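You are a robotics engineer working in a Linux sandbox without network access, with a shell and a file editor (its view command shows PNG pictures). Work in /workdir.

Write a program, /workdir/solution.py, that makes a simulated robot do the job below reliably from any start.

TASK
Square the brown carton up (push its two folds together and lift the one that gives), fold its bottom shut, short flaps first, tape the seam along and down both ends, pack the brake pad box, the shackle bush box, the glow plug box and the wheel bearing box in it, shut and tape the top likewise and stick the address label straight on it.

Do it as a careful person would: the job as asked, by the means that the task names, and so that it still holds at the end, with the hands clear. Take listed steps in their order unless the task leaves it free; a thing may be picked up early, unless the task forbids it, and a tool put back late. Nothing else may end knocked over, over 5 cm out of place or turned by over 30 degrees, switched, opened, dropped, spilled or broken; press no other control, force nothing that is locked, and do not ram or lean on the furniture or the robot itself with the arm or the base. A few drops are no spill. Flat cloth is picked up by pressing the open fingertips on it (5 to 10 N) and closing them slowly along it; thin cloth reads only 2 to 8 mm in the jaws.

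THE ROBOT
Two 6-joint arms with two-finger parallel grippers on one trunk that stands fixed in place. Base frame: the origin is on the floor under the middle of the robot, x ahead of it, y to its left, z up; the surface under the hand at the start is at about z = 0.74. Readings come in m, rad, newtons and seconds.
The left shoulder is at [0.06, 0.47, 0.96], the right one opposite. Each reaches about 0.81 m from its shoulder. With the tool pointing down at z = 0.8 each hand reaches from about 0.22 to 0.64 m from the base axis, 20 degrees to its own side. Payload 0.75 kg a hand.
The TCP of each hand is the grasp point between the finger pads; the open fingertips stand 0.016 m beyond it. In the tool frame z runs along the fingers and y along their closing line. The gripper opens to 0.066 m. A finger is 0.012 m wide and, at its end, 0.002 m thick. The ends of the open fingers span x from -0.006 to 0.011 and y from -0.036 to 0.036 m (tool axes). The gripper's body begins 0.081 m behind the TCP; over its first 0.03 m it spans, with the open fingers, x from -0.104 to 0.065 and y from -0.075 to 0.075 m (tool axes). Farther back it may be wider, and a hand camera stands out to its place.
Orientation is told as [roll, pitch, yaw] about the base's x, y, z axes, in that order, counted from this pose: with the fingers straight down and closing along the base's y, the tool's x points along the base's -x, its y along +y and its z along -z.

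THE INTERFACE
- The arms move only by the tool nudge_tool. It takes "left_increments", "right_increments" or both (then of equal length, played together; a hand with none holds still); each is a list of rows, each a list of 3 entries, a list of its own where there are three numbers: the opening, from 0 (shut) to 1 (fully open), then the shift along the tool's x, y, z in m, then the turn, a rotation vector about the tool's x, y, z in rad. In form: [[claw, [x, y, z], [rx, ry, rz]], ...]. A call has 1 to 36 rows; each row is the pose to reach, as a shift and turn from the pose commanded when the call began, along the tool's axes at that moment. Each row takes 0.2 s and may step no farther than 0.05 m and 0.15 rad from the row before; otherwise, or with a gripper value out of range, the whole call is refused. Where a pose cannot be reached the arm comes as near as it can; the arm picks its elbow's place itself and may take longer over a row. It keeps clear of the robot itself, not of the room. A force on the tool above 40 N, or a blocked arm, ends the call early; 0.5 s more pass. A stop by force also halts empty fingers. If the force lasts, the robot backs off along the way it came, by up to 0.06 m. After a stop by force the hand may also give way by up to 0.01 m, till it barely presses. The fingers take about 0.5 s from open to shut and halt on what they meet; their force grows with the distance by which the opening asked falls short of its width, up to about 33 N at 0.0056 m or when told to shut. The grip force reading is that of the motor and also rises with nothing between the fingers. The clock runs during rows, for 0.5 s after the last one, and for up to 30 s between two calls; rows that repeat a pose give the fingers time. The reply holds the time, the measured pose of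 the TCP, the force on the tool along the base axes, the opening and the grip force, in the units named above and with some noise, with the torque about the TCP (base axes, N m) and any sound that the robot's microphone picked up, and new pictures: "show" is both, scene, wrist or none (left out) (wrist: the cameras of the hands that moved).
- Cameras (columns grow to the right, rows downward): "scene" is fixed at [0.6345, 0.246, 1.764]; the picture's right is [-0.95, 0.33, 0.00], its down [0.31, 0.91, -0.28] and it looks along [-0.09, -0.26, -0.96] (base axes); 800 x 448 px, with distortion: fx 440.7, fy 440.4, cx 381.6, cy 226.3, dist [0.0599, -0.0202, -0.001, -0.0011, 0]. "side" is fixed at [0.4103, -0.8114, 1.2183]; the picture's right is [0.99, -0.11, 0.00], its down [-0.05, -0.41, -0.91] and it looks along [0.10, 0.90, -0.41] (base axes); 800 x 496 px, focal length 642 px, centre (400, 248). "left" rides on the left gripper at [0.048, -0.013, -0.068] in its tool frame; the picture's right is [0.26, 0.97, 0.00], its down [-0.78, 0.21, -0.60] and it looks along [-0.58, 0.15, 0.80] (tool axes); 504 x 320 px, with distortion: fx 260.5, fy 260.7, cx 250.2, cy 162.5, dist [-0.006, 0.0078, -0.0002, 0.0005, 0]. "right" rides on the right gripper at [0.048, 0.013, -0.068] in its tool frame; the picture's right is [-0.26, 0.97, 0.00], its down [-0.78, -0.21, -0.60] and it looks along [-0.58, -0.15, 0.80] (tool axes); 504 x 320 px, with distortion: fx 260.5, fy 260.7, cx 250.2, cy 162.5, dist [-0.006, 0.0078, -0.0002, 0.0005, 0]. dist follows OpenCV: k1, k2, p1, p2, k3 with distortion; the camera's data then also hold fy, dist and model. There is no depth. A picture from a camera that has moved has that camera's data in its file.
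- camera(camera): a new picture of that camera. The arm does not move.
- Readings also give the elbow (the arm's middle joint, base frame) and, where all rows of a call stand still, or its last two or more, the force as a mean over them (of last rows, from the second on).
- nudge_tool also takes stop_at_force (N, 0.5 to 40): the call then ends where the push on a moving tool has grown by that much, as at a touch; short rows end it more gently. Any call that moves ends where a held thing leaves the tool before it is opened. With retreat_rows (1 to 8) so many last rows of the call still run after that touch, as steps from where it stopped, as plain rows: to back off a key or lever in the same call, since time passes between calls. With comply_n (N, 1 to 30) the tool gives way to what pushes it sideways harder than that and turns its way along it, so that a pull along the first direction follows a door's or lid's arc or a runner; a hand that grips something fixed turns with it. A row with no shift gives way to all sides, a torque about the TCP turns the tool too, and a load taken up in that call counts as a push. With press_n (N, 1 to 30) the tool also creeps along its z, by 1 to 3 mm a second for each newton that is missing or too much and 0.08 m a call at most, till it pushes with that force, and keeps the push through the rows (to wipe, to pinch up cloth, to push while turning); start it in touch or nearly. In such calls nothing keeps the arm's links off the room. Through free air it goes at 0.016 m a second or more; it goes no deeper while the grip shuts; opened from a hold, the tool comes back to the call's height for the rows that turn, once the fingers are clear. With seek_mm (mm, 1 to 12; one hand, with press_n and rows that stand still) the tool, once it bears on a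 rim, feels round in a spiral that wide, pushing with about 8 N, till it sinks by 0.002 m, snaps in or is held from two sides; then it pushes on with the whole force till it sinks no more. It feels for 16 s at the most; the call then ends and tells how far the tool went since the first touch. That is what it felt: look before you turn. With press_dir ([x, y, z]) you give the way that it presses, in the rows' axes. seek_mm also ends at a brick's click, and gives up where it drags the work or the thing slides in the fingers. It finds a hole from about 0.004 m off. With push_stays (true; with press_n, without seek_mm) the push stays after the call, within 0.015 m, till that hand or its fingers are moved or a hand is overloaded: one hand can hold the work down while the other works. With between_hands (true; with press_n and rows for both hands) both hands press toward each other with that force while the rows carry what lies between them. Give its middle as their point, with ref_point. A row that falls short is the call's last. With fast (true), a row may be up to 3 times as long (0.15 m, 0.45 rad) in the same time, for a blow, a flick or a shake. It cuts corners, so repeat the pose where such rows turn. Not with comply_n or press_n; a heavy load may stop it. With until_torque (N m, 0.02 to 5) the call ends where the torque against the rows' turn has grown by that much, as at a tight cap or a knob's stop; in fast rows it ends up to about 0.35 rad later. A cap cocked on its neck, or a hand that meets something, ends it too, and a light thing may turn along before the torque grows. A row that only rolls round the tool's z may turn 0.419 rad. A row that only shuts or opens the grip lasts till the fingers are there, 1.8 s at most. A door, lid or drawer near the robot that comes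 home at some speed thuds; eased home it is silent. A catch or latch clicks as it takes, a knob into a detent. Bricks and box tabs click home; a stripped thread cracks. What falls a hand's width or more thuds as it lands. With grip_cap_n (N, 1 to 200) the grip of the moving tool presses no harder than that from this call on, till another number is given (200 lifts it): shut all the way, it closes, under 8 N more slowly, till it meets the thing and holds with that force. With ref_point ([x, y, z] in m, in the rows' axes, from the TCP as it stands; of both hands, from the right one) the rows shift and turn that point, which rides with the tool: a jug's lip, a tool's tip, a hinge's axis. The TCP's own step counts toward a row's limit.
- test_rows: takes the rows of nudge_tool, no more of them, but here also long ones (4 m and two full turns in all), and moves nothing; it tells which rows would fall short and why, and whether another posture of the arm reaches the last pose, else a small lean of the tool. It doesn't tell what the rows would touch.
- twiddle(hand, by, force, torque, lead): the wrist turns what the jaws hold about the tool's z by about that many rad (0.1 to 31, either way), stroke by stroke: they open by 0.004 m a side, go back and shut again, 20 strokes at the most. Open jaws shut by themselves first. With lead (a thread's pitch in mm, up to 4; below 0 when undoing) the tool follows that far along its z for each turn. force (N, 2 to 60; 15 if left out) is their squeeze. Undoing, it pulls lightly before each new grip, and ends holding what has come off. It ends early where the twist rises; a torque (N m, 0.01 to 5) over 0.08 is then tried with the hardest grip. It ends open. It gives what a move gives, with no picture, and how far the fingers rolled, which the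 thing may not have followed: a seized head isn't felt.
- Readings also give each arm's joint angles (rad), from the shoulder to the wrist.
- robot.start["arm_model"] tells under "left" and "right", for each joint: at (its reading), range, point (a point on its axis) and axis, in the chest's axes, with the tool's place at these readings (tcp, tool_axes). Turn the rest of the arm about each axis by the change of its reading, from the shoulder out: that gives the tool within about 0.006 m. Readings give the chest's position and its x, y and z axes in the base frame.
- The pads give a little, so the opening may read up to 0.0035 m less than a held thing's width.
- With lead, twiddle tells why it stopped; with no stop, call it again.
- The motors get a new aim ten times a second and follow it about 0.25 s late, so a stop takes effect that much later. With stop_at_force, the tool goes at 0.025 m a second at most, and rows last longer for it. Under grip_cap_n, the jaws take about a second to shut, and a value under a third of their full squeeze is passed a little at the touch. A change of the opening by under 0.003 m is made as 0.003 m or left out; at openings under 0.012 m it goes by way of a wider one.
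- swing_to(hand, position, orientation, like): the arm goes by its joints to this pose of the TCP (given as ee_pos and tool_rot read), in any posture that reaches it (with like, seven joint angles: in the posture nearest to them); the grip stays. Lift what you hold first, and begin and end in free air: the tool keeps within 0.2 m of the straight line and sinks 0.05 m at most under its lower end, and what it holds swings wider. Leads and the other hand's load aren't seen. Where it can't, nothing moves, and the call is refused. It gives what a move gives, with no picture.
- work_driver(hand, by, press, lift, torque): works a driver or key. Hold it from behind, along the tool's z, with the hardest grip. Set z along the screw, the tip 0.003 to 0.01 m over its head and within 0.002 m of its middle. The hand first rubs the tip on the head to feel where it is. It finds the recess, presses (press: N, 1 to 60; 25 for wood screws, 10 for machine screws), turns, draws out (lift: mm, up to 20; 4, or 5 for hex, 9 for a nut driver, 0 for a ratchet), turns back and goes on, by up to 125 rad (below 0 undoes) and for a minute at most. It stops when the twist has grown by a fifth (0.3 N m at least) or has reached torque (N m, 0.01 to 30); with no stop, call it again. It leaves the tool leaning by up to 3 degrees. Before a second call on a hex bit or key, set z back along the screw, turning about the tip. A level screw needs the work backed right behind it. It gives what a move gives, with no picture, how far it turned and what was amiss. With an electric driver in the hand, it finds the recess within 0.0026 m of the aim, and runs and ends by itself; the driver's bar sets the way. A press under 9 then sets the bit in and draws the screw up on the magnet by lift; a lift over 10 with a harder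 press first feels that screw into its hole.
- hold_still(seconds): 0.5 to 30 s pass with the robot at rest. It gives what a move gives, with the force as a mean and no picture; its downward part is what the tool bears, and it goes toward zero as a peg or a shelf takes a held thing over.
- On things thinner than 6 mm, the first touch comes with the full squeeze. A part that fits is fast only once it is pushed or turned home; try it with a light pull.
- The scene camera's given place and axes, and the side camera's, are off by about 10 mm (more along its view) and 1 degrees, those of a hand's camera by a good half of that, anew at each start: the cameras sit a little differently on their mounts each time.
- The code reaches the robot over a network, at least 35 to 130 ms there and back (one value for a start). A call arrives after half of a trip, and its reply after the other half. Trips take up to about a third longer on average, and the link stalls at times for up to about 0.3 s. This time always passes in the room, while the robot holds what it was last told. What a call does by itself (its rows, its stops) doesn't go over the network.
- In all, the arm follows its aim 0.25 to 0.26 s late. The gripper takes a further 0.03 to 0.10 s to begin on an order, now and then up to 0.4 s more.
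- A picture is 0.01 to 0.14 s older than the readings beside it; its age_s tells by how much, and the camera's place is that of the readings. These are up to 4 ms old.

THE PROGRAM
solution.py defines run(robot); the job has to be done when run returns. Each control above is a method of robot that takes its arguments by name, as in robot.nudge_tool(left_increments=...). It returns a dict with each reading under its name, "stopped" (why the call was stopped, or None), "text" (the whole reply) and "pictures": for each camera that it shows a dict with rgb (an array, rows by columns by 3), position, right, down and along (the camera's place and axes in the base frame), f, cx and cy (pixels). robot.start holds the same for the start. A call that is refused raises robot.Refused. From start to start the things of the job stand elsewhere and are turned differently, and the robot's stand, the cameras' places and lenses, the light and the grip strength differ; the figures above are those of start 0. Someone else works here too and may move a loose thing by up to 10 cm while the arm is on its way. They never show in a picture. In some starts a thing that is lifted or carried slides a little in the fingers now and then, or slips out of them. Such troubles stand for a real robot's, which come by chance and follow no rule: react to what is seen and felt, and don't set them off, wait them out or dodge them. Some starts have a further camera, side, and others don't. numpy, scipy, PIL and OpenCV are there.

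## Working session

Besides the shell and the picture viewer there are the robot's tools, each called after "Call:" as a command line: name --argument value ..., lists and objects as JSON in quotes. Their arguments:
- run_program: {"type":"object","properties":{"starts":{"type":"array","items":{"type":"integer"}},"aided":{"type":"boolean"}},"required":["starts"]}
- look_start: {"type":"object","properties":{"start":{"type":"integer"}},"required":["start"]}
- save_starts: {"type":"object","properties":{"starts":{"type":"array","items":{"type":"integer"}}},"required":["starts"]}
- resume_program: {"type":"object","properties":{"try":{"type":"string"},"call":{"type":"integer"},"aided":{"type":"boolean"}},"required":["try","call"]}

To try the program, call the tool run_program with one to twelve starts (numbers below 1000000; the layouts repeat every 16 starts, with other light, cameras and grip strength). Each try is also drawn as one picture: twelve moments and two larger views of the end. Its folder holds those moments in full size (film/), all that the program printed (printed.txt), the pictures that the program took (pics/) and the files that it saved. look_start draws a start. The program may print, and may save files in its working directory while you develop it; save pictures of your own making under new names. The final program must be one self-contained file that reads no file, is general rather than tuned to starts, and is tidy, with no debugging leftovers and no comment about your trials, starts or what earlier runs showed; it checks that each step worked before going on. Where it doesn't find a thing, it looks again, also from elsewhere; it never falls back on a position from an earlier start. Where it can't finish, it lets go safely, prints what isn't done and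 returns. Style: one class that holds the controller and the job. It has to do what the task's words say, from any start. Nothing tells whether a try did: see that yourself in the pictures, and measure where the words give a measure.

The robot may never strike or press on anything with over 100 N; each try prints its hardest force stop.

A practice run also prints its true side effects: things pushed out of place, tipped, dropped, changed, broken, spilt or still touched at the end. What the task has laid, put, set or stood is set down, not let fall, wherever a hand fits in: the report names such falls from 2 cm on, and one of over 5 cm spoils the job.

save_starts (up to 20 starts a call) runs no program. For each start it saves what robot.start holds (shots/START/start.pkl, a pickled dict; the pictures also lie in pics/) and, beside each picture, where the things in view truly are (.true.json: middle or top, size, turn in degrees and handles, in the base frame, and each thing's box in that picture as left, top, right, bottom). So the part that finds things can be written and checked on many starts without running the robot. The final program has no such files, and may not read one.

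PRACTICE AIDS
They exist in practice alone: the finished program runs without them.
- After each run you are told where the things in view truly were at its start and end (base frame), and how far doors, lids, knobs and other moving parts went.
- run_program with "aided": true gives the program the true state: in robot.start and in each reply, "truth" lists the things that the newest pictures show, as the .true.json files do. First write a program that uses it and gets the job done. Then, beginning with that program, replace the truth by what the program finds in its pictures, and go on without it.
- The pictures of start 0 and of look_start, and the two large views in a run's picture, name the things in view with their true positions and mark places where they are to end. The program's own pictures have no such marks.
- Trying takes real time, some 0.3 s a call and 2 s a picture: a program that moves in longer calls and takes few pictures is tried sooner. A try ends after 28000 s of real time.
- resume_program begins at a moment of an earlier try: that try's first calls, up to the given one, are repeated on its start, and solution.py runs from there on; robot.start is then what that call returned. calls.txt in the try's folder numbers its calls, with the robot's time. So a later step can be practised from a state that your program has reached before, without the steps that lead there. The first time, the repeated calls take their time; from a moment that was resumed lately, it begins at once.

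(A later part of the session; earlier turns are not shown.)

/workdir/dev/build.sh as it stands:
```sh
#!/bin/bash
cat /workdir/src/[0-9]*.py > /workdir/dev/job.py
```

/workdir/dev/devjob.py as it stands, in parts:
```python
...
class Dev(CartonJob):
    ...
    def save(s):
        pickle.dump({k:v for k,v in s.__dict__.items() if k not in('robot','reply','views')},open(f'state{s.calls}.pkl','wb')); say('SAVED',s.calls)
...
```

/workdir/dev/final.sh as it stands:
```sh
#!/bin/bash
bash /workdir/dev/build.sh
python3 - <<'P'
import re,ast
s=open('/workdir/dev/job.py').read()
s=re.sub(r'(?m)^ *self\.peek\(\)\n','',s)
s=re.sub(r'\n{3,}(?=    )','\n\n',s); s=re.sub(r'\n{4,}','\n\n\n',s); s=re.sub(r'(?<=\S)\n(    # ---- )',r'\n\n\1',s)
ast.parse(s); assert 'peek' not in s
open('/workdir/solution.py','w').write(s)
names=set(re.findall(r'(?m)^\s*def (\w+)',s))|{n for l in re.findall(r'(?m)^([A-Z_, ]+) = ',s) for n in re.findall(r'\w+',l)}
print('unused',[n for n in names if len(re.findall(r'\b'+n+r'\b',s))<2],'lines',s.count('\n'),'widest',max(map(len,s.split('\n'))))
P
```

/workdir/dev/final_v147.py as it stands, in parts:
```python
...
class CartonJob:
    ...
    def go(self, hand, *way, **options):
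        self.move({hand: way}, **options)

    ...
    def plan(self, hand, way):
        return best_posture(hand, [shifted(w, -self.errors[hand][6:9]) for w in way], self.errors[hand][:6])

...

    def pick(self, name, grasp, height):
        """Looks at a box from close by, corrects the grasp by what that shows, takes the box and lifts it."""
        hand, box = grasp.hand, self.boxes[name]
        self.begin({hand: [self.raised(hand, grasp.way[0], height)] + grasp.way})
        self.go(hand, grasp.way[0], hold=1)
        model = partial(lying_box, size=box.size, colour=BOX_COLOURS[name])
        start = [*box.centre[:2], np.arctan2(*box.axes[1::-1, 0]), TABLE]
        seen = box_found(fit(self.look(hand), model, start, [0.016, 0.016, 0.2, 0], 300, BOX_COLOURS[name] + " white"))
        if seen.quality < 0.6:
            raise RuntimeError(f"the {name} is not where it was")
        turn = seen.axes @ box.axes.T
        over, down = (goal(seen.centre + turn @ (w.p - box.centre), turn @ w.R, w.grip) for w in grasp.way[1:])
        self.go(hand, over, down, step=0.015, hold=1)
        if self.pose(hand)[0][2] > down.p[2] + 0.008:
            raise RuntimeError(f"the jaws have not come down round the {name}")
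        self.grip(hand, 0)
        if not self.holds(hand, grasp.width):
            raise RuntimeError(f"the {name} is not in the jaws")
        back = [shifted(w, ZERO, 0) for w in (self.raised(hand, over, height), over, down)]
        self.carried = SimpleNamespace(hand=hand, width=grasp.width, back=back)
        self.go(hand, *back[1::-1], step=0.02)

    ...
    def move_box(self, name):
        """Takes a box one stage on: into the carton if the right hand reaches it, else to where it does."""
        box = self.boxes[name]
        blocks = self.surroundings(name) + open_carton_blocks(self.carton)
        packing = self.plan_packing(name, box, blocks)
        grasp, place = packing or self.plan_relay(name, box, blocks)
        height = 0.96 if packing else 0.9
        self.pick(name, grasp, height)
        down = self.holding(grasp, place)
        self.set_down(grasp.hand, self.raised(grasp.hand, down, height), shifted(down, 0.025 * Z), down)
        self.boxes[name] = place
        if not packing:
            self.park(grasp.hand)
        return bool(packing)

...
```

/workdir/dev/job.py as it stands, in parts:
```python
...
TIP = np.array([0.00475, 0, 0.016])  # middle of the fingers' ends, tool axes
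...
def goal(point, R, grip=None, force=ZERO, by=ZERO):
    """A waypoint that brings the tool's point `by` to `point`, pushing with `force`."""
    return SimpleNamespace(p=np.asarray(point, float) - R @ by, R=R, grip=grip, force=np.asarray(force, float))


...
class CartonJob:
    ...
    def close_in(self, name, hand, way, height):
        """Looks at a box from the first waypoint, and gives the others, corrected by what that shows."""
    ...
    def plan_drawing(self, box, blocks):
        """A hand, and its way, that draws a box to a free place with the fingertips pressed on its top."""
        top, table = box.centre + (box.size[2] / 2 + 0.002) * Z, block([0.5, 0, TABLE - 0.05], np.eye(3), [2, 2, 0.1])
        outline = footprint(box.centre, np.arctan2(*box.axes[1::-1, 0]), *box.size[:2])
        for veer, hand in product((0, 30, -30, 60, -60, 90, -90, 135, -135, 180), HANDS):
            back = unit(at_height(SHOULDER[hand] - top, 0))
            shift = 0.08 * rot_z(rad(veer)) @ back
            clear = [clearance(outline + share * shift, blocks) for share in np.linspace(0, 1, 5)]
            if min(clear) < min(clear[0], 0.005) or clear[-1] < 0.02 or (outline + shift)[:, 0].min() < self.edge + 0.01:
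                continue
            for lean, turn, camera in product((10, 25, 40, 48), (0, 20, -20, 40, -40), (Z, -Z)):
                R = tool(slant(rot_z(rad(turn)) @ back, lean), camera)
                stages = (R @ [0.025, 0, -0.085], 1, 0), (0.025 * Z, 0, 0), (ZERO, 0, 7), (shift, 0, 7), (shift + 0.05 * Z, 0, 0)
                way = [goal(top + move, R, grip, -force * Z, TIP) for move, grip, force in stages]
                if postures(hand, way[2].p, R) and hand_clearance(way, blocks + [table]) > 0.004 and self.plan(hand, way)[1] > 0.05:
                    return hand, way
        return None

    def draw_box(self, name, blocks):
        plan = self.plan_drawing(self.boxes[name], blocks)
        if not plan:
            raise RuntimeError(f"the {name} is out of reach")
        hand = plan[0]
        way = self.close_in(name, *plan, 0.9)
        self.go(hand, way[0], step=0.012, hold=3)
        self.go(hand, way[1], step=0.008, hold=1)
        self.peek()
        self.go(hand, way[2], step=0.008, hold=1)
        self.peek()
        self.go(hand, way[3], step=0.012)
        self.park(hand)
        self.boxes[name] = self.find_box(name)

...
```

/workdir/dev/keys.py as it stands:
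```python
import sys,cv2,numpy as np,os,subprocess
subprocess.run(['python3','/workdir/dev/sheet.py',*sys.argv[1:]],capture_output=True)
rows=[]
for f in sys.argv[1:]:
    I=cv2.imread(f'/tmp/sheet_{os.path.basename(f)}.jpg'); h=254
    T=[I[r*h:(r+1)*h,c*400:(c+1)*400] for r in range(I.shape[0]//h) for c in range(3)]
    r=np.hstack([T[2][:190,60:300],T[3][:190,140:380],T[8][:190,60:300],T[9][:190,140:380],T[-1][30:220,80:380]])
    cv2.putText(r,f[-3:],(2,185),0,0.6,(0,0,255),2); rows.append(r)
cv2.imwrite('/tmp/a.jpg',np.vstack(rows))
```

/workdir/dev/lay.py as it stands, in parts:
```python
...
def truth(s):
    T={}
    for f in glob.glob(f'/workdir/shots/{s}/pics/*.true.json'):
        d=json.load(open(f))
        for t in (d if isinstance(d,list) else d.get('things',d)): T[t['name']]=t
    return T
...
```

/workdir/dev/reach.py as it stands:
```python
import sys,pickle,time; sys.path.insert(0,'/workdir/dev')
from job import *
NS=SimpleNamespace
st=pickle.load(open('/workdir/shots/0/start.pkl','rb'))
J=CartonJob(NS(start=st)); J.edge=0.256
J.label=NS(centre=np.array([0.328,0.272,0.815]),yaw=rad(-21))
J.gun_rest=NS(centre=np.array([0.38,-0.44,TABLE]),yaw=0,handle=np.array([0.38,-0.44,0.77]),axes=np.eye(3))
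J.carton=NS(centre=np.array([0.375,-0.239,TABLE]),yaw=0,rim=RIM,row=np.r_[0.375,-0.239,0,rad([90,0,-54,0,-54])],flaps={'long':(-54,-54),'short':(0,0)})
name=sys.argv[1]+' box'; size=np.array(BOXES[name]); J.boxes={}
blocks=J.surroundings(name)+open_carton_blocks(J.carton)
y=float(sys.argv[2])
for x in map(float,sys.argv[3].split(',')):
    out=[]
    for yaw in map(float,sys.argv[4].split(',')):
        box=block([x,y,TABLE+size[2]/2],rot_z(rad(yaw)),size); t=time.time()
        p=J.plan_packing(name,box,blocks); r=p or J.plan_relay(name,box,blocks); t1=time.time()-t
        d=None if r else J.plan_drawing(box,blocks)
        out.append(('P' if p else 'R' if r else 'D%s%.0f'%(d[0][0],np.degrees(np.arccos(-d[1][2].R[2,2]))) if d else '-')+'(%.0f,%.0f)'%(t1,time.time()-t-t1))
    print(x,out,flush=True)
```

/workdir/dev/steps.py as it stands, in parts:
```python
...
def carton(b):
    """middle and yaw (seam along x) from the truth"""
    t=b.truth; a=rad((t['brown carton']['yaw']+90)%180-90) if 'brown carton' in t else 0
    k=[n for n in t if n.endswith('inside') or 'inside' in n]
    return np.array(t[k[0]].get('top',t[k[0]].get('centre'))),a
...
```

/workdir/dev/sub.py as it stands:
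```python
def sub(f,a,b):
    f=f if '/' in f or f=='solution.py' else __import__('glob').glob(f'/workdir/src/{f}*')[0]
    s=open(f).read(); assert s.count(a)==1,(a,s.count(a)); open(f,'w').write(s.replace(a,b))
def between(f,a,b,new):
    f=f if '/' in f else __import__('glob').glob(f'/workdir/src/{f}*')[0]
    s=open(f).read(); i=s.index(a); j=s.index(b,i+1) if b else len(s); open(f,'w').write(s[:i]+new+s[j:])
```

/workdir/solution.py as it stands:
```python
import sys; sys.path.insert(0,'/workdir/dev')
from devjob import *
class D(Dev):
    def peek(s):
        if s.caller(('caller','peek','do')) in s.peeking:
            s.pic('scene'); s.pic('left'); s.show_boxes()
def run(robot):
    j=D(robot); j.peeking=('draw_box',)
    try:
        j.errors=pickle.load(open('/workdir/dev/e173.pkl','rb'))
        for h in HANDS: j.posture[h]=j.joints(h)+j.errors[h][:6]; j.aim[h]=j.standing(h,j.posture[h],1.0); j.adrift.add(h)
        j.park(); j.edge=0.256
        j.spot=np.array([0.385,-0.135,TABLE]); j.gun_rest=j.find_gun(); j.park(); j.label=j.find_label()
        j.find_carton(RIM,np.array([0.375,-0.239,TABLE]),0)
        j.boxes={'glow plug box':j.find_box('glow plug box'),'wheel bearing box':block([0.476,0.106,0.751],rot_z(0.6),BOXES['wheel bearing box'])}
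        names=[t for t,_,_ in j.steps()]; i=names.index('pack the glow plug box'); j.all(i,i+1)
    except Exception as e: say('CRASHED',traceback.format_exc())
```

```bash
cd /workdir; cut -c1-170 runs/150_start173/log.txt | sed -n '/== 12/,$p' | head -40; python3 - <<'E'
import glob
from PIL import Image
L=sorted(glob.glob('/workdir/runs/150_start173/p0*.jpg'))[:4]
print(L)
o=Image.new('RGB',(1200,680))
for i,f in enumerate(L): o.paste(Image.open(f).resize((600,340)),(600*(i%2),340*(i//2)))
o.save('/tmp/a.jpg')
E
```

```text
== 12 pack the glow plug box
12 t691 close_in l:[0.634,0.214,0.898] e[0,2,-2] F[1,0,2] o0.066
13 t693 close_in l:[0.633,0.214,0.828] e[-1,1,-3] F[1,-1,2] o0.066
   ~ close_in glow  1 [0.703 0.182] 87 q0.85 err -0 3 2.3 z0.752 t0 c0.49
15 t696 draw_box l:[0.696,0.185,0.804] e[0,1,-2] F[-10,5,2] o0.000
16 t697 draw_box l:[0.697,0.185,0.78] e[1,1,-1] F[-11,6,11] o0.000
     carton [ 0.374 -0.239  0.792] long [-1.  0. -0.] up [-0. -0.  1.] shear 89.0 bt=-54 ft=-54 lt=-1 rt=-0 res 0.001
     carton [ 0.374 -0.239  0.792] long [-1.  0. -0.] up [-0. -0.  1.] shear 89.0 bt=-54 ft=-54 lt=-1 rt=-0 res 0.001
      brake [0.347, -0.239, 0.765] 90 t6 shack [0.403, -0.24, 0.766] 90 t8 glow  [0.706, 0.177, 0.752] -95 t0 wheel [0.476, 0.106, 0.751] -146 t0
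19 t700 draw_box l:[0.621,0.211,0.781] e[1,2,0] F[7,-4,2] o0.000
     carton [ 0.374 -0.239  0.792] long [-1.  0. -0.] up [-0. -0.  1.] shear 89.0 bt=-54 ft=-54 lt=-1 rt=-0 res 0.001
     carton [ 0.374 -0.239  0.792] long [-1.  0. -0.] up [-0. -0.  1.] shear 89.0 bt=-54 ft=-54 lt=-1 rt=-0 res 0.001
      brake [0.347, -0.239, 0.765] 90 t6 shack [0.403, -0.24, 0.766] 90 t8 glow  [0.631, 0.204, 0.752] -95 t0 wheel [0.476, 0.106, 0.751] -146 t0
22 t702 draw_box l:[0.619,0.211,0.827] e[-1,1,-4] F[2,-1,-4] o0.000
23 t706 park l:[0.375,0.136,1.123] e[0,0,0] F[0,1,-3] o0.066
   ~ find_box glow  3 [0.636 0.207] -97 q0.79 err 6 2 -2.4 z0.752 t0 c0.41
28 t714 close_in l:[0.626,0.188,0.899] e[1,0,-1] F[-9,4,-1] o0.059
29 t715 close_in l:[0.627,0.187,0.873] e[1,0,1] F[-2,1,2] o0.059
   ~ close_in glow  1 [0.631 0.205] -94 q0.94 err 1 0 0.6 z0.752 t0 c0.63
31 t718 pick l:[0.63,0.212,0.761] e[0,-1,-1] F[-11,5,2] o0.059
32 t720 pick l:[0.631,0.211,0.761] e[1,-1,-1] F[-9,3,3] o0.037
33 t722 pick l:[0.624,0.22,0.889] e[-2,2,-11] F[-5,3,-3] o0.037
34 t724 set_down l:[0.348,0.016,0.897] e[-2,-2,-3] F[6,-8,-2] o0.037
35 t726 set_down l:[0.345,0.016,0.781] e[-5,-2,-3] F[1,-2,1] o0.036
36 t728 set_down l:[0.346,0.014,0.761] e[-4,-3,3] F[-2,2,8] o0.036
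37 t731 set_down l:[0.346,0.014,0.761] e[-4,-3,3] F[1,-1,0] o0.045
38 t733 set_down l:[0.347,0.015,0.899] e[-3,-2,-1] F[1,-1,-4] o0.045
40 t741 park l:[0.374,0.135,1.123] e[-1,-1,0] F[2,-3,-1] o0.066
41 t744 close_in r:[0.348,-0.019,0.958] e[-2,2,-2] F[-5,-9,-1] o0.058
42 t746 close_in r:[0.348,-0.02,0.865] e[-2,0,-3] F[1,1,2] o0.058
   ~ close_in glow  1 [0.346 0.009] -89 q0.76 err 3 0 2.1 z0.752 t0 c0.53
44 t749 pick r:[0.346,0.013,0.762] e[0,-1,-2] F[1,1,2] o0.058
45 t751 pick r:[0.346,0.012,0.761] e[0,-2,-3] F[4,5,7] o0.035
46 t754 pick r:[0.346,0.012,0.954] e[0,-1,-6] F[-5,-10,-4] o0.035
47 t756 set_down r:[0.381,-0.235,0.959] e[0,0,-1] F[5,5,0] o0.035
48 t758 set_down r:[0.381,-0.236,0.835] e[-1,-2,-2] F[1,1,1] o0.035
49 t760 set_down r:[0.38,-0.236,0.808] e[-1,-2,-3] F[1,0,0] o0.035
50 t762 set_down r:[0.38,-0.236,0.807] e[-1,-2,-4] F[2,2,2] o0.044
51 t764 set_down r:[0.382,-0.236,0.96] e[0,-1,0] F[-1,0,-3] o0.044
52 t766 park l:[0.374,0.136,1.129] e[0,0,6] F[2,-2,0] o0.066 r:[0.377,-0.413,1.125] e[0,1,0] F[-1,1,-4] o0.066
['/workdir/runs/150_start173/p017_scene.jpg', '/workdir/runs/150_start173/p018_left.jpg', '/workdir/runs/150_start173/p020_scene.jpg', '/workdir/runs/150_start173/p021_left.jpg']
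```

View /tmp/a.jpg

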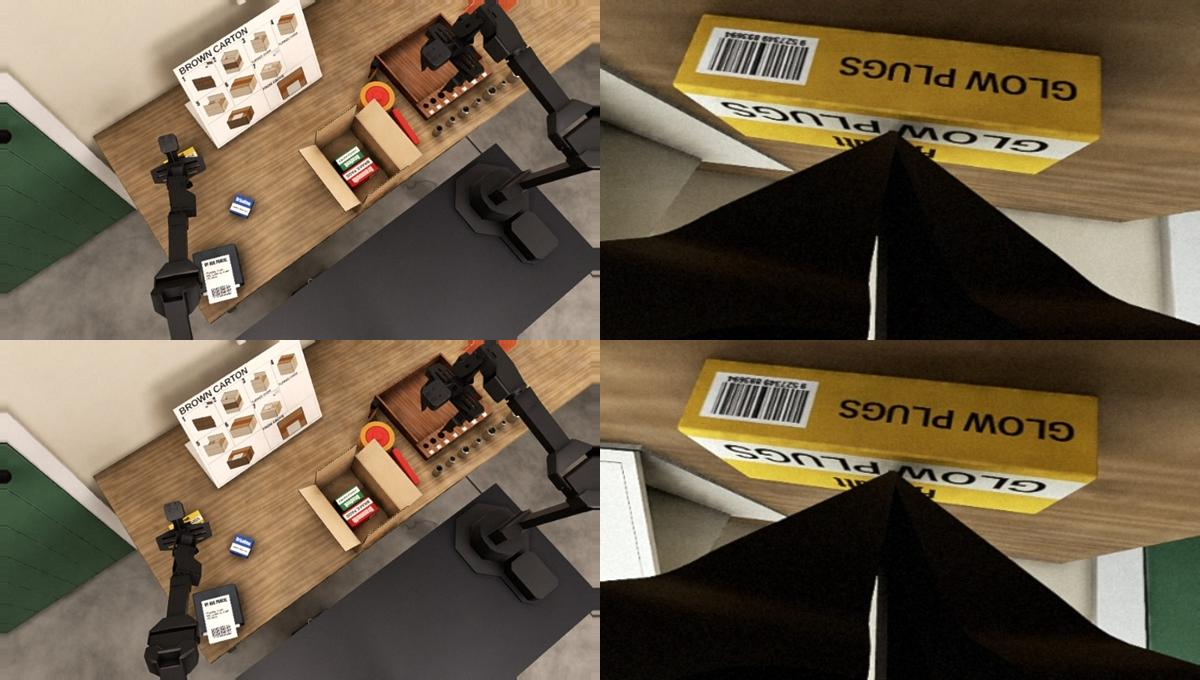

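```bash
cd /workdir && python3 - <<'E'
import sys; sys.path.insert(0,'dev')
from sub import *
sub('70','''product((10, 25, 40, 48), (0, 20, -20, 40, -40), (Z, -Z))''','''product((10, 25, 40, 48, 54, 60), (0, 20, -20, 40, -40), (Z, -Z))''')
sub('70','''way = [goal(top + move, R, grip, -force * Z, TIP) for''','''way = [goal(top - 0.004 * back + move, R, grip, -force * Z, TIP) for''')
E
bash dev/build.sh; (timeout 100 python3 dev/reach.py "glow plug" 0.18 0.70,0.72,0.73,0.74,0.75,0.76 -95,-20 &  timeout 100 python3 dev/reach.py "shackle bush" 0.0 0.62,0.63,0.64,0.65,0.66 -95,0 > /tmp/r2.txt; wait; cat /tmp/r2.txt); grep -n "def ease" -A8 src/*.py | cut -d- -f3-;  grep -n "def best_posture" -A22 src/*.py | cut -d- -f3-
python3 - <<'E'
import sys; sys.path.insert(0,'/workdir/dev')
import numpy as np
from lay import truth
for l in range(16):
    T=truth(l); out=[]
    for n,t in T.items():
        if n.endswith(' box'):
            c=np.array(t['centre']); out.append('%.2f'%min(np.hypot(c[0]-0.06,c[1]-s*0.47) for s in(1,-1)))
    print(l,max(out),end='; ')
E
```

```text
0.7 ['Dl40(1,0)', 'R(0,0)']
0.72 ['Dl48(0,0)', 'R(0,0)']
0.73 ['Dl48(0,0)', 'R(0,0)']
0.74 ['Dl54(0,0)', 'R(0,0)']
0.75 ['-(0,2)', '-(1,2)']
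0.76 ['-(0,1)', '-(1,1)']
0.62 ['Dl48(1,0)', 'R(1,0)']
0.63 ['Dl54(1,0)', 'R(1,0)']
0.64 ['Dl54(1,0)', 'Dl54(1,0)']
0.65 ['-(0,3)', '-(1,2)']
0.66 ['-(0,2)', '-(0,2)']
src/10_math.py:114:def ease(q):
    """How far a posture is from the joints' limits and from a stretched elbow (rad)."""
    return min((q - JOINT_LOW).min(), (JOINT_HIGH - q).min(), q[2] - 0.4)


def best_posture(hand, way, offsets):
    """The posture to begin a way in, and the least ease that it leaves along the way."""
    dense = [blend(a, b, t) for a, b in zip(way, way[1:]) for t in np.linspace(0, 1, steps(a, b, 0.03, 0.12) + 1)[1:]]
    best = None, -9
src/10_math.py:119:def best_posture(hand, way, offsets):
    """The posture to begin a way in, and the least ease that it leaves along the way."""
    dense = [blend(a, b, t) for a, b in zip(way, way[1:]) for t in np.linspace(0, 1, steps(a, b, 0.03, 0.12) + 1)[1:]]
    best = None, -9
    for first in postures(hand, way[0].p, way[0].R):
        q, least = first, min(ease(first - offsets), 0.3 + 0.01 * np.sign(first[4]))
        for w in dense:
            last, q = q, nearest_posture(hand, w.p, w.R, q)
            if q is None:
                return None, -9
            least = min(least, ease(q - offsets), 0.9 - np.abs(q - last).max())
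        if least > best[1]:
            best = first, least
    return best


def route(hand, start, end, count):
    """Postures from start to end: straight in the joints, but arched where the hand would sink on the way."""
    shares, points = np.linspace(0, 1, count + 1)[:, None], hand_points(OPENING)
    for arch in np.arange(0, 0.4, 0.04):
        way = start + shares * (end - start) - arch * np.sin(np.pi * shares) * np.eye(6)[1]
        lows = [p[2] + (points @ R[2]).min() for p, R in map(partial(forward, hand), way)]
        if min(lows) > min(lows[0], lows[-1]) - 0.004:
0 0.63; 1 0.66; 2 0.70; 3 0.63; 4 0.69; 5 0.62; 6 0.60; 7 0.56; 8 0.63; 9 0.65; 10 0.65; 11 0.61; 12 0.67; 13 0.68; 14 0.62; 15 0.65; 
```

```bash
cd /workdir && python3 - <<'E'
import sys; sys.path.insert(0,'dev')
from sub import *
sub('70','''        """Takes a box one stage on: into the carton if the right hand reaches it, else to where it does."""''',
'''        """Takes a box one stage on, and tells whether that was into the carton."""''')
sub('70','''    def draw_box(self, name, blocks):
''','''    def draw_box(self, name, blocks):
        """Slides a box that no grasp reaches, and finds it again."""
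''')
sub('70','''        hand = plan[0]
        way = self.close_in(name, *plan, 0.9)
        self.go(hand, way[0], step=0.012, hold=3)
        self.go(hand, way[1], step=0.008, hold=1)
        self.peek()
        self.go(hand, way[2], step=0.008, hold=1)
        self.peek()
        self.go(hand, way[3], step=0.012)
''','''        hand, (over, pressed, drawn, lifted) = plan[0], self.close_in(name, *plan, 0.9)
        self.go(hand, over, step=0.012, hold=3)
        self.go(hand, pressed, step=0.008, hold=1)
        self.go(hand, drawn, step=0.008, hold=1)
        self.peek()
        self.go(hand, lifted, step=0.012)
''')
sub('70','''    def pick(self, name, grasp, height):
''','''    def pick(self, name, grasp, height):
        """Takes a box and lifts it."""
''')
E
bash dev/final.sh && cp solution.py dev/final_v151.py && diff dev/final_v147.py solution.py | grep '^>' | cut -c1-160; python3 dev/keys.py runs/148_start17{2,4,5} runs/148_start{1000,2001,3010}; cp /tmp/a.jpg /tmp/k1.jpg; python3 dev/keys.py runs/148_start{4019,5028,6037,7046,8055}; cp /tmp/a.jpg /tmp/k2.jpg; python3 -c "
from PIL import Image
ims=[Image.open(f'/tmp/k{i}.jpg') for i in (1,2)]
o=Image.new('RGB',(1260,sum(i.size[1] for i in ims))); y=0
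for i in ims: o.paste(i,(0,y)); y+=i.size[1]
o.resize((840,y*2//3)).save('/tmp/a.jpg')"
```

```text
unused ['__init__'] lines 1904 widest 149
>         return None
>     def close_in(self, name, hand, way, height):
>         """Looks at a box from the first waypoint, and gives the others, corrected by what that shows."""
>         box = self.boxes[name]
>         self.begin({hand: [self.raised(hand, way[0], height)] + way})
>         self.go(hand, way[0], hold=1)
>         return [goal(seen.centre + turn @ (w.p - box.centre), turn @ w.R, w.grip, w.force) for w in way[1:]]
> 
>     def plan_drawing(self, box, blocks):
>         """A hand, and its way, that draws a box to a free place with the fingertips pressed on its top."""
>         top, table = box.centre + (box.size[2] / 2 + 0.002) * Z, block([0.5, 0, TABLE - 0.05], np.eye(3), [2, 2, 0.1])
>         outline = footprint(box.centre, np.arctan2(*box.axes[1::-1, 0]), *box.size[:2])
>         for veer, hand in product((0, 30, -30, 60, -60, 90, -90, 135, -135, 180), HANDS):
>             back = unit(at_height(SHOULDER[hand] - top, 0))
>             shift = 0.08 * rot_z(rad(veer)) @ back
>             clear = [clearance(outline + share * shift, blocks) for share in np.linspace(0, 1, 5)]
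>             if min(clear) < min(clear[0], 0.005) or clear[-1] < 0.02 or (outline + shift)[:, 0].min() < self.edge + 0.01:
>                 continue
>             for lean, turn, camera in product((10, 25, 40, 48, 54, 60), (0, 20, -20, 40, -40), (Z, -Z)):
>                 R = tool(slant(rot_z(rad(turn)) @ back, lean), camera)
>                 stages = (R @ [0.025, 0, -0.085], 1, 0), (0.025 * Z, 0, 0), (ZERO, 0, 7), (shift, 0, 7), (shift + 0.05 * Z, 0, 0)
>                 way = [goal(top - 0.004 * back + move, R, grip, -force * Z, TIP) for move, grip, force in stages]
>                 if postures(hand, way[2].p, R) and hand_clearance(way, blocks + [table]) > 0.004 and self.plan(hand, way)[1] > 0.05:
>                     return hand, way
>         return None
> 
>     def draw_box(self, name, blocks):
>         """Slides a box that no grasp reaches, and finds it again."""
>         plan = self.plan_drawing(self.boxes[name], blocks)
>         if not plan:
>             raise RuntimeError(f"the {name} is out of reach")
>         hand, (over, pressed, drawn, lifted) = plan[0], self.close_in(name, *plan, 0.9)
>         self.go(hand, over, step=0.012, hold=3)
>         self.go(hand, pressed, step=0.008, hold=1)
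>         self.go(hand, drawn, step=0.008, hold=1)
>         self.go(hand, lifted, step=0.012)
>         self.park(hand)
>         self.boxes[name] = self.find_box(name)
> 
>     def pick(self, name, grasp, height):
>         """Takes a box and lifts it."""
>         hand = grasp.hand
>         over, down = self.close_in(name, hand, grasp.way, height)
>         """Takes a box one stage on, and tells whether that was into the carton."""
>         plan = packing or self.plan_relay(name, box, blocks)
>         if not plan:
>             self.draw_box(name, blocks)
>             return False
>         grasp, place = plan
>         if not any(self.move_box(name) for _ in range(3)):
```

View /tmp/a.jpg

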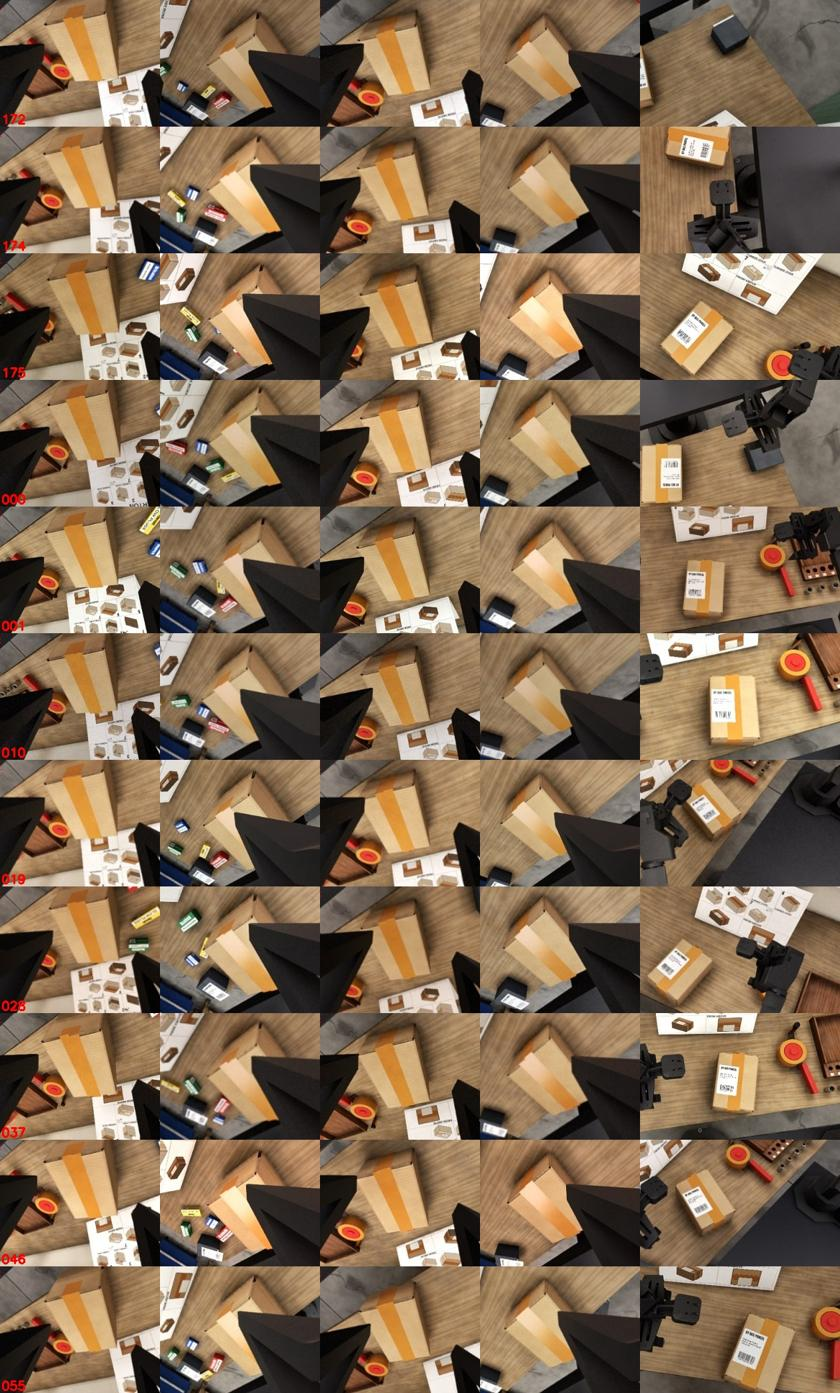

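Call:
run_program --starts '[9005,9010,9012,9020,9025,9033,9034,9039,9040,9051,9054,9069]'

```text
start 9005: the program ran to its end; ended at 1226 s after 627 calls; force stops 0; side effects: parcel label is still touched; picture: runs/151_start9005/film.png
truly, at the start (base frame, m): brown carton middle [0.384, -0.106, 0.742], turned -81.0 degrees; brake pad box middle [0.354, 0.115, 0.759], turned 11.0 degrees; brown carton inside top [0.34, -0.112, 0.818], turned -81.0 degrees; shackle bush box middle [0.56, 0.237, 0.76], turned -19.0 degrees; glow plug box middle [0.675, 0.184, 0.752], turned -95.0 degrees; wheel bearing box middle [0.476, 0.106, 0.751], turned -146.0 degrees; address label middle [0.328, 0.272, 0.815], turned -111.0 degrees; label feeder middle [0.352, 0.262, 0.777], turned -111.0 degrees; brown carton left bottom flap middle [0.295, -0.084, 0.748], turned to 0.0 degrees (shut 90.0, open 0.0); brown carton front bottom flap middle [0.296, -0.119, 0.742], turned to 0.0 degrees (shut 90.0, open 0.0); brown carton left wall middle [0.379, -0.071, 0.748], turned to 2.0 degrees (shut 90.0, open 0.0); brown carton back bottom flap middle [0.319, -0.267, 0.751], turned to 0.0 degrees (shut 90.0, open 0.0); brown carton back wall middle [0.407, -0.254, 0.751], turned to 178.0 degrees (shut 90.0, open 0.0); brown carton left top flap middle [0.463, -0.058, 0.748], turned to 0.0 degrees (shut 90.0, open 0.0); brown carton front top flap middle [0.472, -0.092, 0.742], turned to 0.0 degrees (shut 90.0, open 0.0); brown carton right bottom flap middle [0.328, -0.301, 0.744], turned to -0.0 degrees (shut 90.0, open 0.0)
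truly, at the end (base frame, m): brown carton middle [0.369, -0.214, 0.792], turned 163.0 degrees; brake pad box middle [0.366, -0.135, 0.765], turned 74.0 degrees; brown carton inside top [0.392, -0.141, 0.748], turned 163.0 degrees; shackle bush box middle [0.416, -0.15, 0.766], turned 74.0 degrees; glow plug box middle [0.392, -0.144, 0.796], turned -106.0 degrees; wheel bearing box middle [0.389, -0.145, 0.819], turned -107.0 degrees; address label middle [0.342, 0.13, 1.066], turned -89.0 degrees; label feeder middle [0.352, 0.262, 0.777], turned -111.0 degrees; brown carton front top flap middle [0.381, -0.178, 0.843], turned to 90.2 degrees (shut 90.0, open 0.0); brown carton back top flap middle [0.401, -0.103, 0.843], turned to 90.3 degrees (shut 90.0, open 0.0); red tape gun middle [0.458, -0.439, 0.769], turned -7.0 degrees; brown carton right top flap middle [0.321, -0.118, 0.839], turned to 90.0 degrees (shut 90.0, open 0.0); seventeen millimetre socket middle [0.317, -0.529, 0.76], turned -90.0 degrees; brown carton back wall middle [0.412, -0.067, 0.792], turned to 91.2 degrees (shut 90.0, open 0.0); brown carton left top flap middle [0.461, -0.163, 0.839], turned to 90.0 degrees (shut 90.0, open 0.0); fifteen millimetre socket middle [0.317, -0.585, 0.76], turned -90.0 degrees
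truly, parts that move: brown carton left bottom flap turns from 90 (shut) to 0 (open) degrees: 0 at the start, 0 to 159.2 on the way, 89.7 at the end; brown carton front bottom flap turns from 90 (shut) to 0 (open) degrees: 0 at the start, 0 to 90.3 on the way, 90 at the end; brown carton left wall turns from 90 (shut) to 0 (open) degrees: 2 at the start, 2 to 135 on the way, 88.8 at the end; brown carton back bottom flap turns from 90 (shut) to 0 (open) degrees: 0 at the start, -1.8 to 90.3 on the way, 90 at the end; brown carton back wall turns from 90 (shut) to 0 (open) degrees: 178 at the start, 45 to 178 on the way, 91.2 at the end; brown carton left top flap turns from 90 (shut) to 0 (open) degrees: 0 at the start, 0 to 156.2 on the way, 90 at the end; brown carton front top flap turns from 90 (shut) to 0 (open) degrees: 0 at the start, -104.8 to 90.3 on the way, 90.2 at the end; brown carton right bottom flap turns from 90 (shut) to 0 (open) degrees: -0 at the start, -0 to 160.9 on the way, 89.7 at the end
stick the label on: a move ended early: stopped in row 12 (left hand): the held thing left the tool; the commanded pose is now the measured one
stick the label on: the label is not to be seen
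stick the label on: the label is not to be seen
stick the label on: the label is not to be seen
stick the label on: the label is not to be seen
stick the label on: the label is not to be seen
Not done: stick the label on

start 9010: the program ran to its end; ended at 1087 s after 507 calls; force stops 0; side effects: none; picture: runs/151_start9010/film.png
truly, at the start (base frame, m): brown carton middle [0.391, -0.096, 0.742], turned -75.0 degrees; brake pad box middle [0.354, 0.12, 0.759], turned 17.0 degrees; brown carton inside top [0.348, -0.108, 0.818], turned -75.0 degrees; shackle bush box middle [0.574, 0.117, 0.76], turned 49.0 degrees; glow plug box middle [0.703, 0.2, 0.752], turned 140.0 degrees; wheel bearing box middle [0.458, 0.099, 0.751], turned -80.0 degrees; address label middle [0.413, 0.263, 0.815], turned -80.0 degrees; label feeder middle [0.439, 0.267, 0.777], turned -80.0 degrees; brown carton left bottom flap middle [0.3, -0.084, 0.748], turned to 0.0 degrees (shut 90.0, open 0.0); brown carton front bottom flap middle [0.305, -0.119, 0.742], turned to 0.0 degrees (shut 90.0, open 0.0); brown carton left wall middle [0.382, -0.062, 0.748], turned to 2.0 degrees (shut 90.0, open 0.0); brown carton back bottom flap middle [0.345, -0.264, 0.751], turned to 0.0 degrees (shut 90.0, open 0.0); brown carton back wall middle [0.43, -0.24, 0.751], turned to 178.0 degrees (shut 90.0, open 0.0); brown carton left top flap middle [0.463, -0.039, 0.748], turned to 0.0 degrees (shut 90.0, open 0.0); brown carton right bottom flap middle [0.358, -0.297, 0.744], turned to -0.0 degrees (shut 90.0, open 0.0); brown carton front top flap middle [0.476, -0.072, 0.742], turned to 0.0 degrees (shut 90.0, open 0.0)
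truly, at the end (base frame, m): brown carton middle [0.367, -0.216, 0.792], turned 165.0 degrees; brake pad box middle [0.36, -0.138, 0.765], turned 76.0 degrees; brown carton inside top [0.387, -0.142, 0.748], turned 165.0 degrees; shackle bush box middle [0.413, -0.146, 0.766], turned 76.0 degrees; glow plug box middle [0.389, -0.142, 0.796], turned 76.0 degrees; wheel bearing box middle [0.385, -0.142, 0.819], turned -102.0 degrees; address label middle [0.392, -0.109, 0.845], turned -105.0 degrees; brown carton front top flap middle [0.377, -0.179, 0.843], turned to 90.2 degrees (shut 90.0, open 0.0); brown carton back top flap middle [0.394, -0.104, 0.843], turned to 90.3 degrees (shut 90.0, open 0.0); label feeder middle [0.439, 0.267, 0.777], turned -81.0 degrees; red tape gun middle [0.461, -0.434, 0.769], turned -3.0 degrees; brown carton left top flap middle [0.456, -0.161, 0.839], turned to 90.2 degrees (shut 90.0, open 0.0); seventeen millimetre socket middle [0.317, -0.529, 0.76], turned -90.0 degrees; brown carton back wall middle [0.404, -0.067, 0.792], turned to 91.3 degrees (shut 90.0, open 0.0); brown carton right top flap middle [0.315, -0.122, 0.839], turned to 90.5 degrees (shut 90.0, open 0.0); fifteen millimetre socket middle [0.317, -0.585, 0.76], turned -90.0 degrees
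truly, parts that move: brown carton left bottom flap turns from 90 (shut) to 0 (open) degrees: 0 at the start, 0 to 158.7 on the way, 89.7 at the end; brown carton front bottom flap turns from 90 (shut) to 0 (open) degrees: 0 at the start, 0 to 90.3 on the way, 90 at the end; brown carton left wall turns from 90 (shut) to 0 (open) degrees: 2 at the start, 2 to 135 on the way, 88.7 at the end; brown carton back bottom flap turns from 90 (shut) to 0 (open) degrees: 0 at the start, -2.7 to 90.4 on the way, 90 at the end; brown carton back wall turns from 90 (shut) to 0 (open) degrees: 178 at the start, 45 to 178 on the way, 91.3 at the end; brown carton left top flap turns from 90 (shut) to 0 (open) degrees: 0 at the start, -0.7 to 161.9 on the way, 90.2 at the end; brown carton right bottom flap turns from 90 (shut) to 0 (open) degrees: -0 at the start, -0 to 160.8 on the way, 89.7 at the end; brown carton front top flap turns from 90 (shut) to 0 (open) degrees: 0 at the start, -104.8 to 90.3 on the way, 90.2 at the end
The carton is packed, taped and labelled.

start 9012: the program ran to its end; ended at 1053 s after 497 calls; force stops 0; side effects: none; picture: runs/151_start9012/film.png
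truly, at the start (base frame, m): brown carton middle [0.402, -0.183, 0.742], turned -82.0 degrees; brake pad box middle [0.326, 0.013, 0.759], turned -175.0 degrees; brown carton inside top [0.358, -0.189, 0.818], turned -82.0 degrees; shackle bush box middle [0.609, -0.052, 0.76], turned -112.0 degrees; glow plug box middle [0.492, 0.014, 0.752], turned -80.0 degrees; wheel bearing box middle [0.518, 0.124, 0.751], turned -15.0 degrees; address label middle [0.339, 0.163, 0.815], turned -92.0 degrees; label feeder middle [0.365, 0.162, 0.777], turned -92.0 degrees; brown carton back wall middle [0.423, -0.331, 0.751], turned to 178.0 degrees (shut 90.0, open 0.0); brown carton left wall middle [0.397, -0.148, 0.748], turned to 2.0 degrees (shut 90.0, open 0.0); brown carton front bottom flap middle [0.314, -0.196, 0.742], turned to 0.0 degrees (shut 90.0, open 0.0); brown carton left bottom flap middle [0.313, -0.16, 0.748], turned to 0.0 degrees (shut 90.0, open 0.0); brown carton back bottom flap middle [0.336, -0.344, 0.751], turned to 0.0 degrees (shut 90.0, open 0.0); brown carton right wall middle [0.428, -0.366, 0.744], turned to 2.0 degrees (shut 90.0, open 0.0); brown carton left top flap middle [0.481, -0.136, 0.748], turned to 0.0 degrees (shut 90.0, open 0.0); brown carton front top flap middle [0.49, -0.171, 0.742], turned to 0.0 degrees (shut 90.0, open 0.0)
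truly, at the end (base frame, m): brown carton middle [0.368, -0.224, 0.792], turned 165.0 degrees; brake pad box middle [0.36, -0.146, 0.765], turned -104.0 degrees; brown carton inside top [0.388, -0.15, 0.748], turned 165.0 degrees; shackle bush box middle [0.413, -0.159, 0.766], turned -105.0 degrees; glow plug box middle [0.387, -0.153, 0.796], turned -104.0 degrees; wheel bearing box middle [0.385, -0.154, 0.819], turned -106.0 degrees; address label middle [0.395, -0.117, 0.845], turned -106.0 degrees; label feeder middle [0.365, 0.162, 0.777], turned -92.0 degrees; brown carton front top flap middle [0.378, -0.187, 0.843], turned to 90.1 degrees (shut 90.0, open 0.0); brown carton back top flap middle [0.395, -0.112, 0.843], turned to 90.3 degrees (shut 90.0, open 0.0); brown carton left top flap middle [0.458, -0.169, 0.839], turned to 90.0 degrees (shut 90.0, open 0.0); red tape gun middle [0.459, -0.53, 0.769], turned 2.0 degrees; brown carton right top flap middle [0.316, -0.129, 0.839], turned to 90.0 degrees (shut 90.0, open 0.0); brown carton back wall middle [0.405, -0.075, 0.792], turned to 91.2 degrees (shut 90.0, open 0.0); brown carton left wall middle [0.495, -0.178, 0.792], turned to 88.8 degrees (shut 90.0, open 0.0); brown carton right wall middle [0.279, -0.12, 0.792], turned to 88.8 degrees (shut 90.0, open 0.0)
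truly, parts that move: brown carton back wall turns from 90 (shut) to 0 (open) degrees: 178 at the start, 45 to 178 on the way, 91.2 at the end; brown carton left wall turns from 90 (shut) to 0 (open) degrees: 2 at the start, 2 to 135 on the way, 88.8 at the end; brown carton front bottom flap turns from 90 (shut) to 0 (open) degrees: 0 at the start, 0 to 90.4 on the way, 90 at the end; brown carton left bottom flap turns from 90 (shut) to 0 (open) degrees: 0 at the start, 0 to 163.6 on the way, 89.7 at the end; brown carton back bottom flap turns from 90 (shut) to 0 (open) degrees: 0 at the start, -1.8 to 90.4 on the way, 90 at the end; brown carton right wall turns from 90 (shut) to 0 (open) degrees: 2 at the start, 2 to 135 on the way, 88.8 at the end; brown carton left top flap turns from 90 (shut) to 0 (open) degrees: 0 at the start, -0.1 to 159.5 on the way, 90 at the end; brown carton front top flap turns from 90 (shut) to 0 (open) degrees: 0 at the start, -104.4 to 90.3 on the way, 90.1 at the end
The carton is packed, taped and labelled.

start 9020: the program ran to its end; ended at 1139 s after 517 calls; force stops 1, the hardest at 53 N; side effects: none; picture: runs/151_start9020/film.png
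truly, at the start (base frame, m): brown carton middle [0.455, -0.025, 0.742], turned -90.0 degrees; brake pad box middle [0.33, 0.177, 0.759], turned -94.0 degrees; brown carton inside top [0.41, -0.025, 0.818], turned -90.0 degrees; shackle bush box middle [0.678, 0.224, 0.76], turned 68.0 degrees; glow plug box middle [0.415, 0.177, 0.752], turned -91.0 degrees; wheel bearing box middle [0.542, 0.268, 0.751], turned 94.0 degrees; address label middle [0.39, 0.317, 0.815], turned -90.0 degrees; label feeder middle [0.416, 0.317, 0.777], turned -90.0 degrees; brown carton back bottom flap middle [0.366, -0.175, 0.751], turned to 0.0 degrees (shut 90.0, open 0.0); brown carton front bottom flap middle [0.366, -0.025, 0.742], turned to 0.0 degrees (shut 90.0, open 0.0); brown carton left bottom flap middle [0.37, 0.01, 0.748], turned to 0.0 degrees (shut 90.0, open 0.0); brown carton back wall middle [0.455, -0.175, 0.751], turned to 178.0 degrees (shut 90.0, open 0.0); brown carton left wall middle [0.455, 0.01, 0.748], turned to 2.0 degrees (shut 90.0, open 0.0); brown carton back top flap middle [0.544, -0.175, 0.751], turned to 0.0 degrees (shut 90.0, open 0.0); brown carton front top flap middle [0.544, -0.025, 0.742], turned to 0.0 degrees (shut 90.0, open 0.0); brown carton left top flap middle [0.54, 0.01, 0.748], turned to 0.0 degrees (shut 90.0, open 0.0)
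truly, at the end (base frame, m): brown carton middle [0.364, -0.212, 0.792], turned 164.0 degrees; brake pad box middle [0.357, -0.14, 0.765], turned -104.0 degrees; brown carton inside top [0.385, -0.138, 0.748], turned 164.0 degrees; shackle bush box middle [0.41, -0.146, 0.766], turned 76.0 degrees; glow plug box middle [0.388, -0.138, 0.796], turned -104.0 degrees; wheel bearing box middle [0.386, -0.137, 0.819], turned 74.0 degrees; address label middle [0.393, -0.104, 0.845], turned -105.0 degrees; brown carton front top flap middle [0.375, -0.175, 0.843], turned to 90.2 degrees (shut 90.0, open 0.0); brown carton back top flap middle [0.392, -0.1, 0.843], turned to 90.3 degrees (shut 90.0, open 0.0); red tape gun middle [0.458, -0.385, 0.769], turned -3.0 degrees; seventeen millimetre socket middle [0.317, -0.479, 0.76], turned -90.0 degrees; brown carton right top flap middle [0.313, -0.116, 0.839], turned to 90.0 degrees (shut 90.0, open 0.0); brown carton back wall middle [0.403, -0.063, 0.792], turned to 91.5 degrees (shut 90.0, open 0.0); brown carton left top flap middle [0.454, -0.158, 0.839], turned to 90.0 degrees (shut 90.0, open 0.0); fifteen millimetre socket middle [0.317, -0.535, 0.76], turned -90.0 degrees; label feeder middle [0.416, 0.317, 0.777], turned -90.0 degrees
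truly, parts that move: brown carton back bottom flap turns from 90 (shut) to 0 (open) degrees: 0 at the start, -1.6 to 90.4 on the way, 90 at the end; brown carton front bottom flap turns from 90 (shut) to 0 (open) degrees: 0 at the start, 0 to 90.4 on the way, 90 at the end; brown carton left bottom flap turns from 90 (shut) to 0 (open) degrees: 0 at the start, 0 to 159.9 on the way, 89.7 at the end; brown carton back wall turns from 90 (shut) to 0 (open) degrees: 178 at the start, 45 to 178 on the way, 91.5 at the end; brown carton left wall turns from 90 (shut) to 0 (open) degrees: 2 at the start, 2 to 135 on the way, 88.5 at the end; brown carton back top flap turns from 90 (shut) to 0 (open) degrees: 0 at the start, -103.2 to 90.3 on the way, 90.3 at the end; brown carton front top flap turns from 90 (shut) to 0 (open) degrees: 0 at the start, -103.7 to 90.3 on the way, 90.2 at the end; brown carton left top flap turns from 90 (shut) to 0 (open) degrees: 0 at the start, -1 to 163.2 on the way, 90 at the end
pack the brake pad box: a move ended early: stopped in row 11 (left hand): the force on the tool passed its limit at 53 N (the readings are from after the stop); the commanded pose is now the measured one
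The carton is packed, taped and labelled.

start 9025: the program ran to its end; ended at 697 s after 311 calls; force stops 0; side effects: none; picture: runs/151_start9025/film.png
truly, at the start (base frame, m): brown carton middle [0.373, -0.148, 0.742], turned -61.0 degrees; brake pad box middle [0.337, 0.139, 0.759], turned -90.0 degrees; brown carton inside top [0.334, -0.169, 0.818], turned -61.0 degrees; shackle bush box middle [0.633, 0.146, 0.76], turned -6.0 degrees; glow plug box middle [0.43, 0.067, 0.752], turned -54.0 degrees; wheel bearing box middle [0.556, 0.057, 0.751], turned 138.0 degrees; address label middle [0.423, 0.222, 0.815], turned -92.0 degrees; label feeder middle [0.449, 0.221, 0.777], turned -92.0 degrees; brown carton back bottom flap middle [0.367, -0.322, 0.751], turned to 0.0 degrees (shut 90.0, open 0.0); brown carton front bottom flap middle [0.295, -0.191, 0.742], turned to 0.0 degrees (shut 90.0, open 0.0); brown carton back wall middle [0.445, -0.279, 0.751], turned to 178.0 degrees (shut 90.0, open 0.0); brown carton left bottom flap middle [0.281, -0.158, 0.748], turned to 0.0 degrees (shut 90.0, open 0.0); brown carton left wall middle [0.356, -0.117, 0.748], turned to 2.0 degrees (shut 90.0, open 0.0); brown carton right bottom flap middle [0.387, -0.351, 0.744], turned to -0.0 degrees (shut 90.0, open 0.0); brown carton left top flap middle [0.43, -0.076, 0.748], turned to 0.0 degrees (shut 90.0, open 0.0); brown carton right wall middle [0.462, -0.31, 0.744], turned to 2.0 degrees (shut 90.0, open 0.0)
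truly, at the end (base frame, m): brown carton middle [0.385, -0.316, 0.792], turned -179.0 degrees; brake pad box middle [0.362, 0.199, 0.759], turned -94.0 degrees; brown carton inside top [0.384, -0.24, 0.748], turned -179.0 degrees; shackle bush box middle [0.633, 0.146, 0.76], turned -6.0 degrees; glow plug box middle [0.43, 0.067, 0.752], turned -54.0 degrees; wheel bearing box middle [0.556, 0.057, 0.751], turned 138.0 degrees; address label middle [0.423, 0.222, 0.815], turned -92.0 degrees; brown carton front top flap middle [0.385, -0.347, 0.866], turned to -52.9 degrees (shut 90.0, open 0.0); brown carton right top flap middle [0.271, -0.241, 0.877], turned to -0.0 degrees (shut 90.0, open 0.0); brown carton left top flap middle [0.495, -0.238, 0.877], turned to -0.0 degrees (shut 90.0, open 0.0); label feeder middle [0.449, 0.221, 0.777], turned -92.0 degrees; brown carton back top flap middle [0.381, -0.132, 0.865], turned to -54.0 degrees (shut 90.0, open 0.0); red tape gun middle [0.455, -0.479, 0.769], turned 3.0 degrees; brown carton right wall middle [0.271, -0.241, 0.792], turned to 89.1 degrees (shut 90.0, open 0.0); brown carton left wall middle [0.495, -0.238, 0.792], turned to 89.1 degrees (shut 90.0, open 0.0); brown carton front bottom flap middle [0.384, -0.278, 0.742], turned to 90.1 degrees (shut 90.0, open 0.0)
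truly, parts that move: brown carton back bottom flap turns from 90 (shut) to 0 (open) degrees: 0 at the start, -2 to 90.4 on the way, 90.1 at the end; brown carton front bottom flap turns from 90 (shut) to 0 (open) degrees: 0 at the start, 0 to 90.4 on the way, 90.1 at the end; brown carton back wall turns from 90 (shut) to 0 (open) degrees: 178 at the start, 45 to 178 on the way, 90.9 at the end; brown carton left bottom flap turns from 90 (shut) to 0 (open) degrees: 0 at the start, 0 to 153.5 on the way, 89.8 at the end; brown carton left wall turns from 90 (shut) to 0 (open) degrees: 2 at the start, 2 to 135 on the way, 89.1 at the end; brown carton right bottom flap turns from 90 (shut) to 0 (open) degrees: -0 at the start, -0 to 162.5 on the way, 89.8 at the end; brown carton left top flap turns from 90 (shut) to 0 (open) degrees: 0 at the start, 0 to 0 on the way, -0 at the end; brown carton right wall turns from 90 (shut) to 0 (open) degrees: 2 at the start, 2 to 135 on the way, 89.1 at the end
pack the brake pad box: the brake pad box is not in the jaws
pack the brake pad box: the brake pad box is out of reach
pack the brake pad box: the brake pad box is out of reach
pack the brake pad box: the brake pad box is out of reach
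pack the brake pad box: the brake pad box is out of reach
pack the brake pad box: the brake pad box is out of reach
Not done: pack the brake pad box, pack the shackle bush box, pack the glow plug box, pack the wheel bearing box, bring the carton back, fold the top's short flaps, fold the top's long flaps, tape the top, stick the label on

start 9033: the program ran to its end; ended at 1168 s after 522 calls; force stops 0; side effects: none; picture: runs/151_start9033/film.png
truly, at the start (base frame, m): brown carton middle [0.392, -0.118, 0.742], turned -92.0 degrees; brake pad box middle [0.341, 0.061, 0.759], turned 0.0 degrees; brown carton inside top [0.348, -0.117, 0.818], turned -92.0 degrees; shackle bush box middle [0.467, 0.051, 0.76], turned 166.0 degrees; glow plug box middle [0.479, 0.233, 0.752], turned 91.0 degrees; wheel bearing box middle [0.565, 0.059, 0.751], turned -85.0 degrees; address label middle [0.334, 0.188, 0.815], turned -89.0 degrees; label feeder middle [0.36, 0.189, 0.777], turned -89.0 degrees; brown carton back wall middle [0.388, -0.268, 0.751], turned to 178.0 degrees (shut 90.0, open 0.0); brown carton back bottom flap middle [0.299, -0.265, 0.751], turned to 0.0 degrees (shut 90.0, open 0.0); brown carton left wall middle [0.393, -0.083, 0.748], turned to 2.0 degrees (shut 90.0, open 0.0); brown carton front bottom flap middle [0.304, -0.116, 0.742], turned to 0.0 degrees (shut 90.0, open 0.0); brown carton left bottom flap middle [0.308, -0.081, 0.748], turned to 0.0 degrees (shut 90.0, open 0.0); brown carton right wall middle [0.387, -0.303, 0.744], turned to 2.0 degrees (shut 90.0, open 0.0); brown carton back top flap middle [0.477, -0.27, 0.751], turned to 0.0 degrees (shut 90.0, open 0.0); brown carton right bottom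 flap middle [0.302, -0.301, 0.744], turned to -0.0 degrees (shut 90.0, open 0.0)
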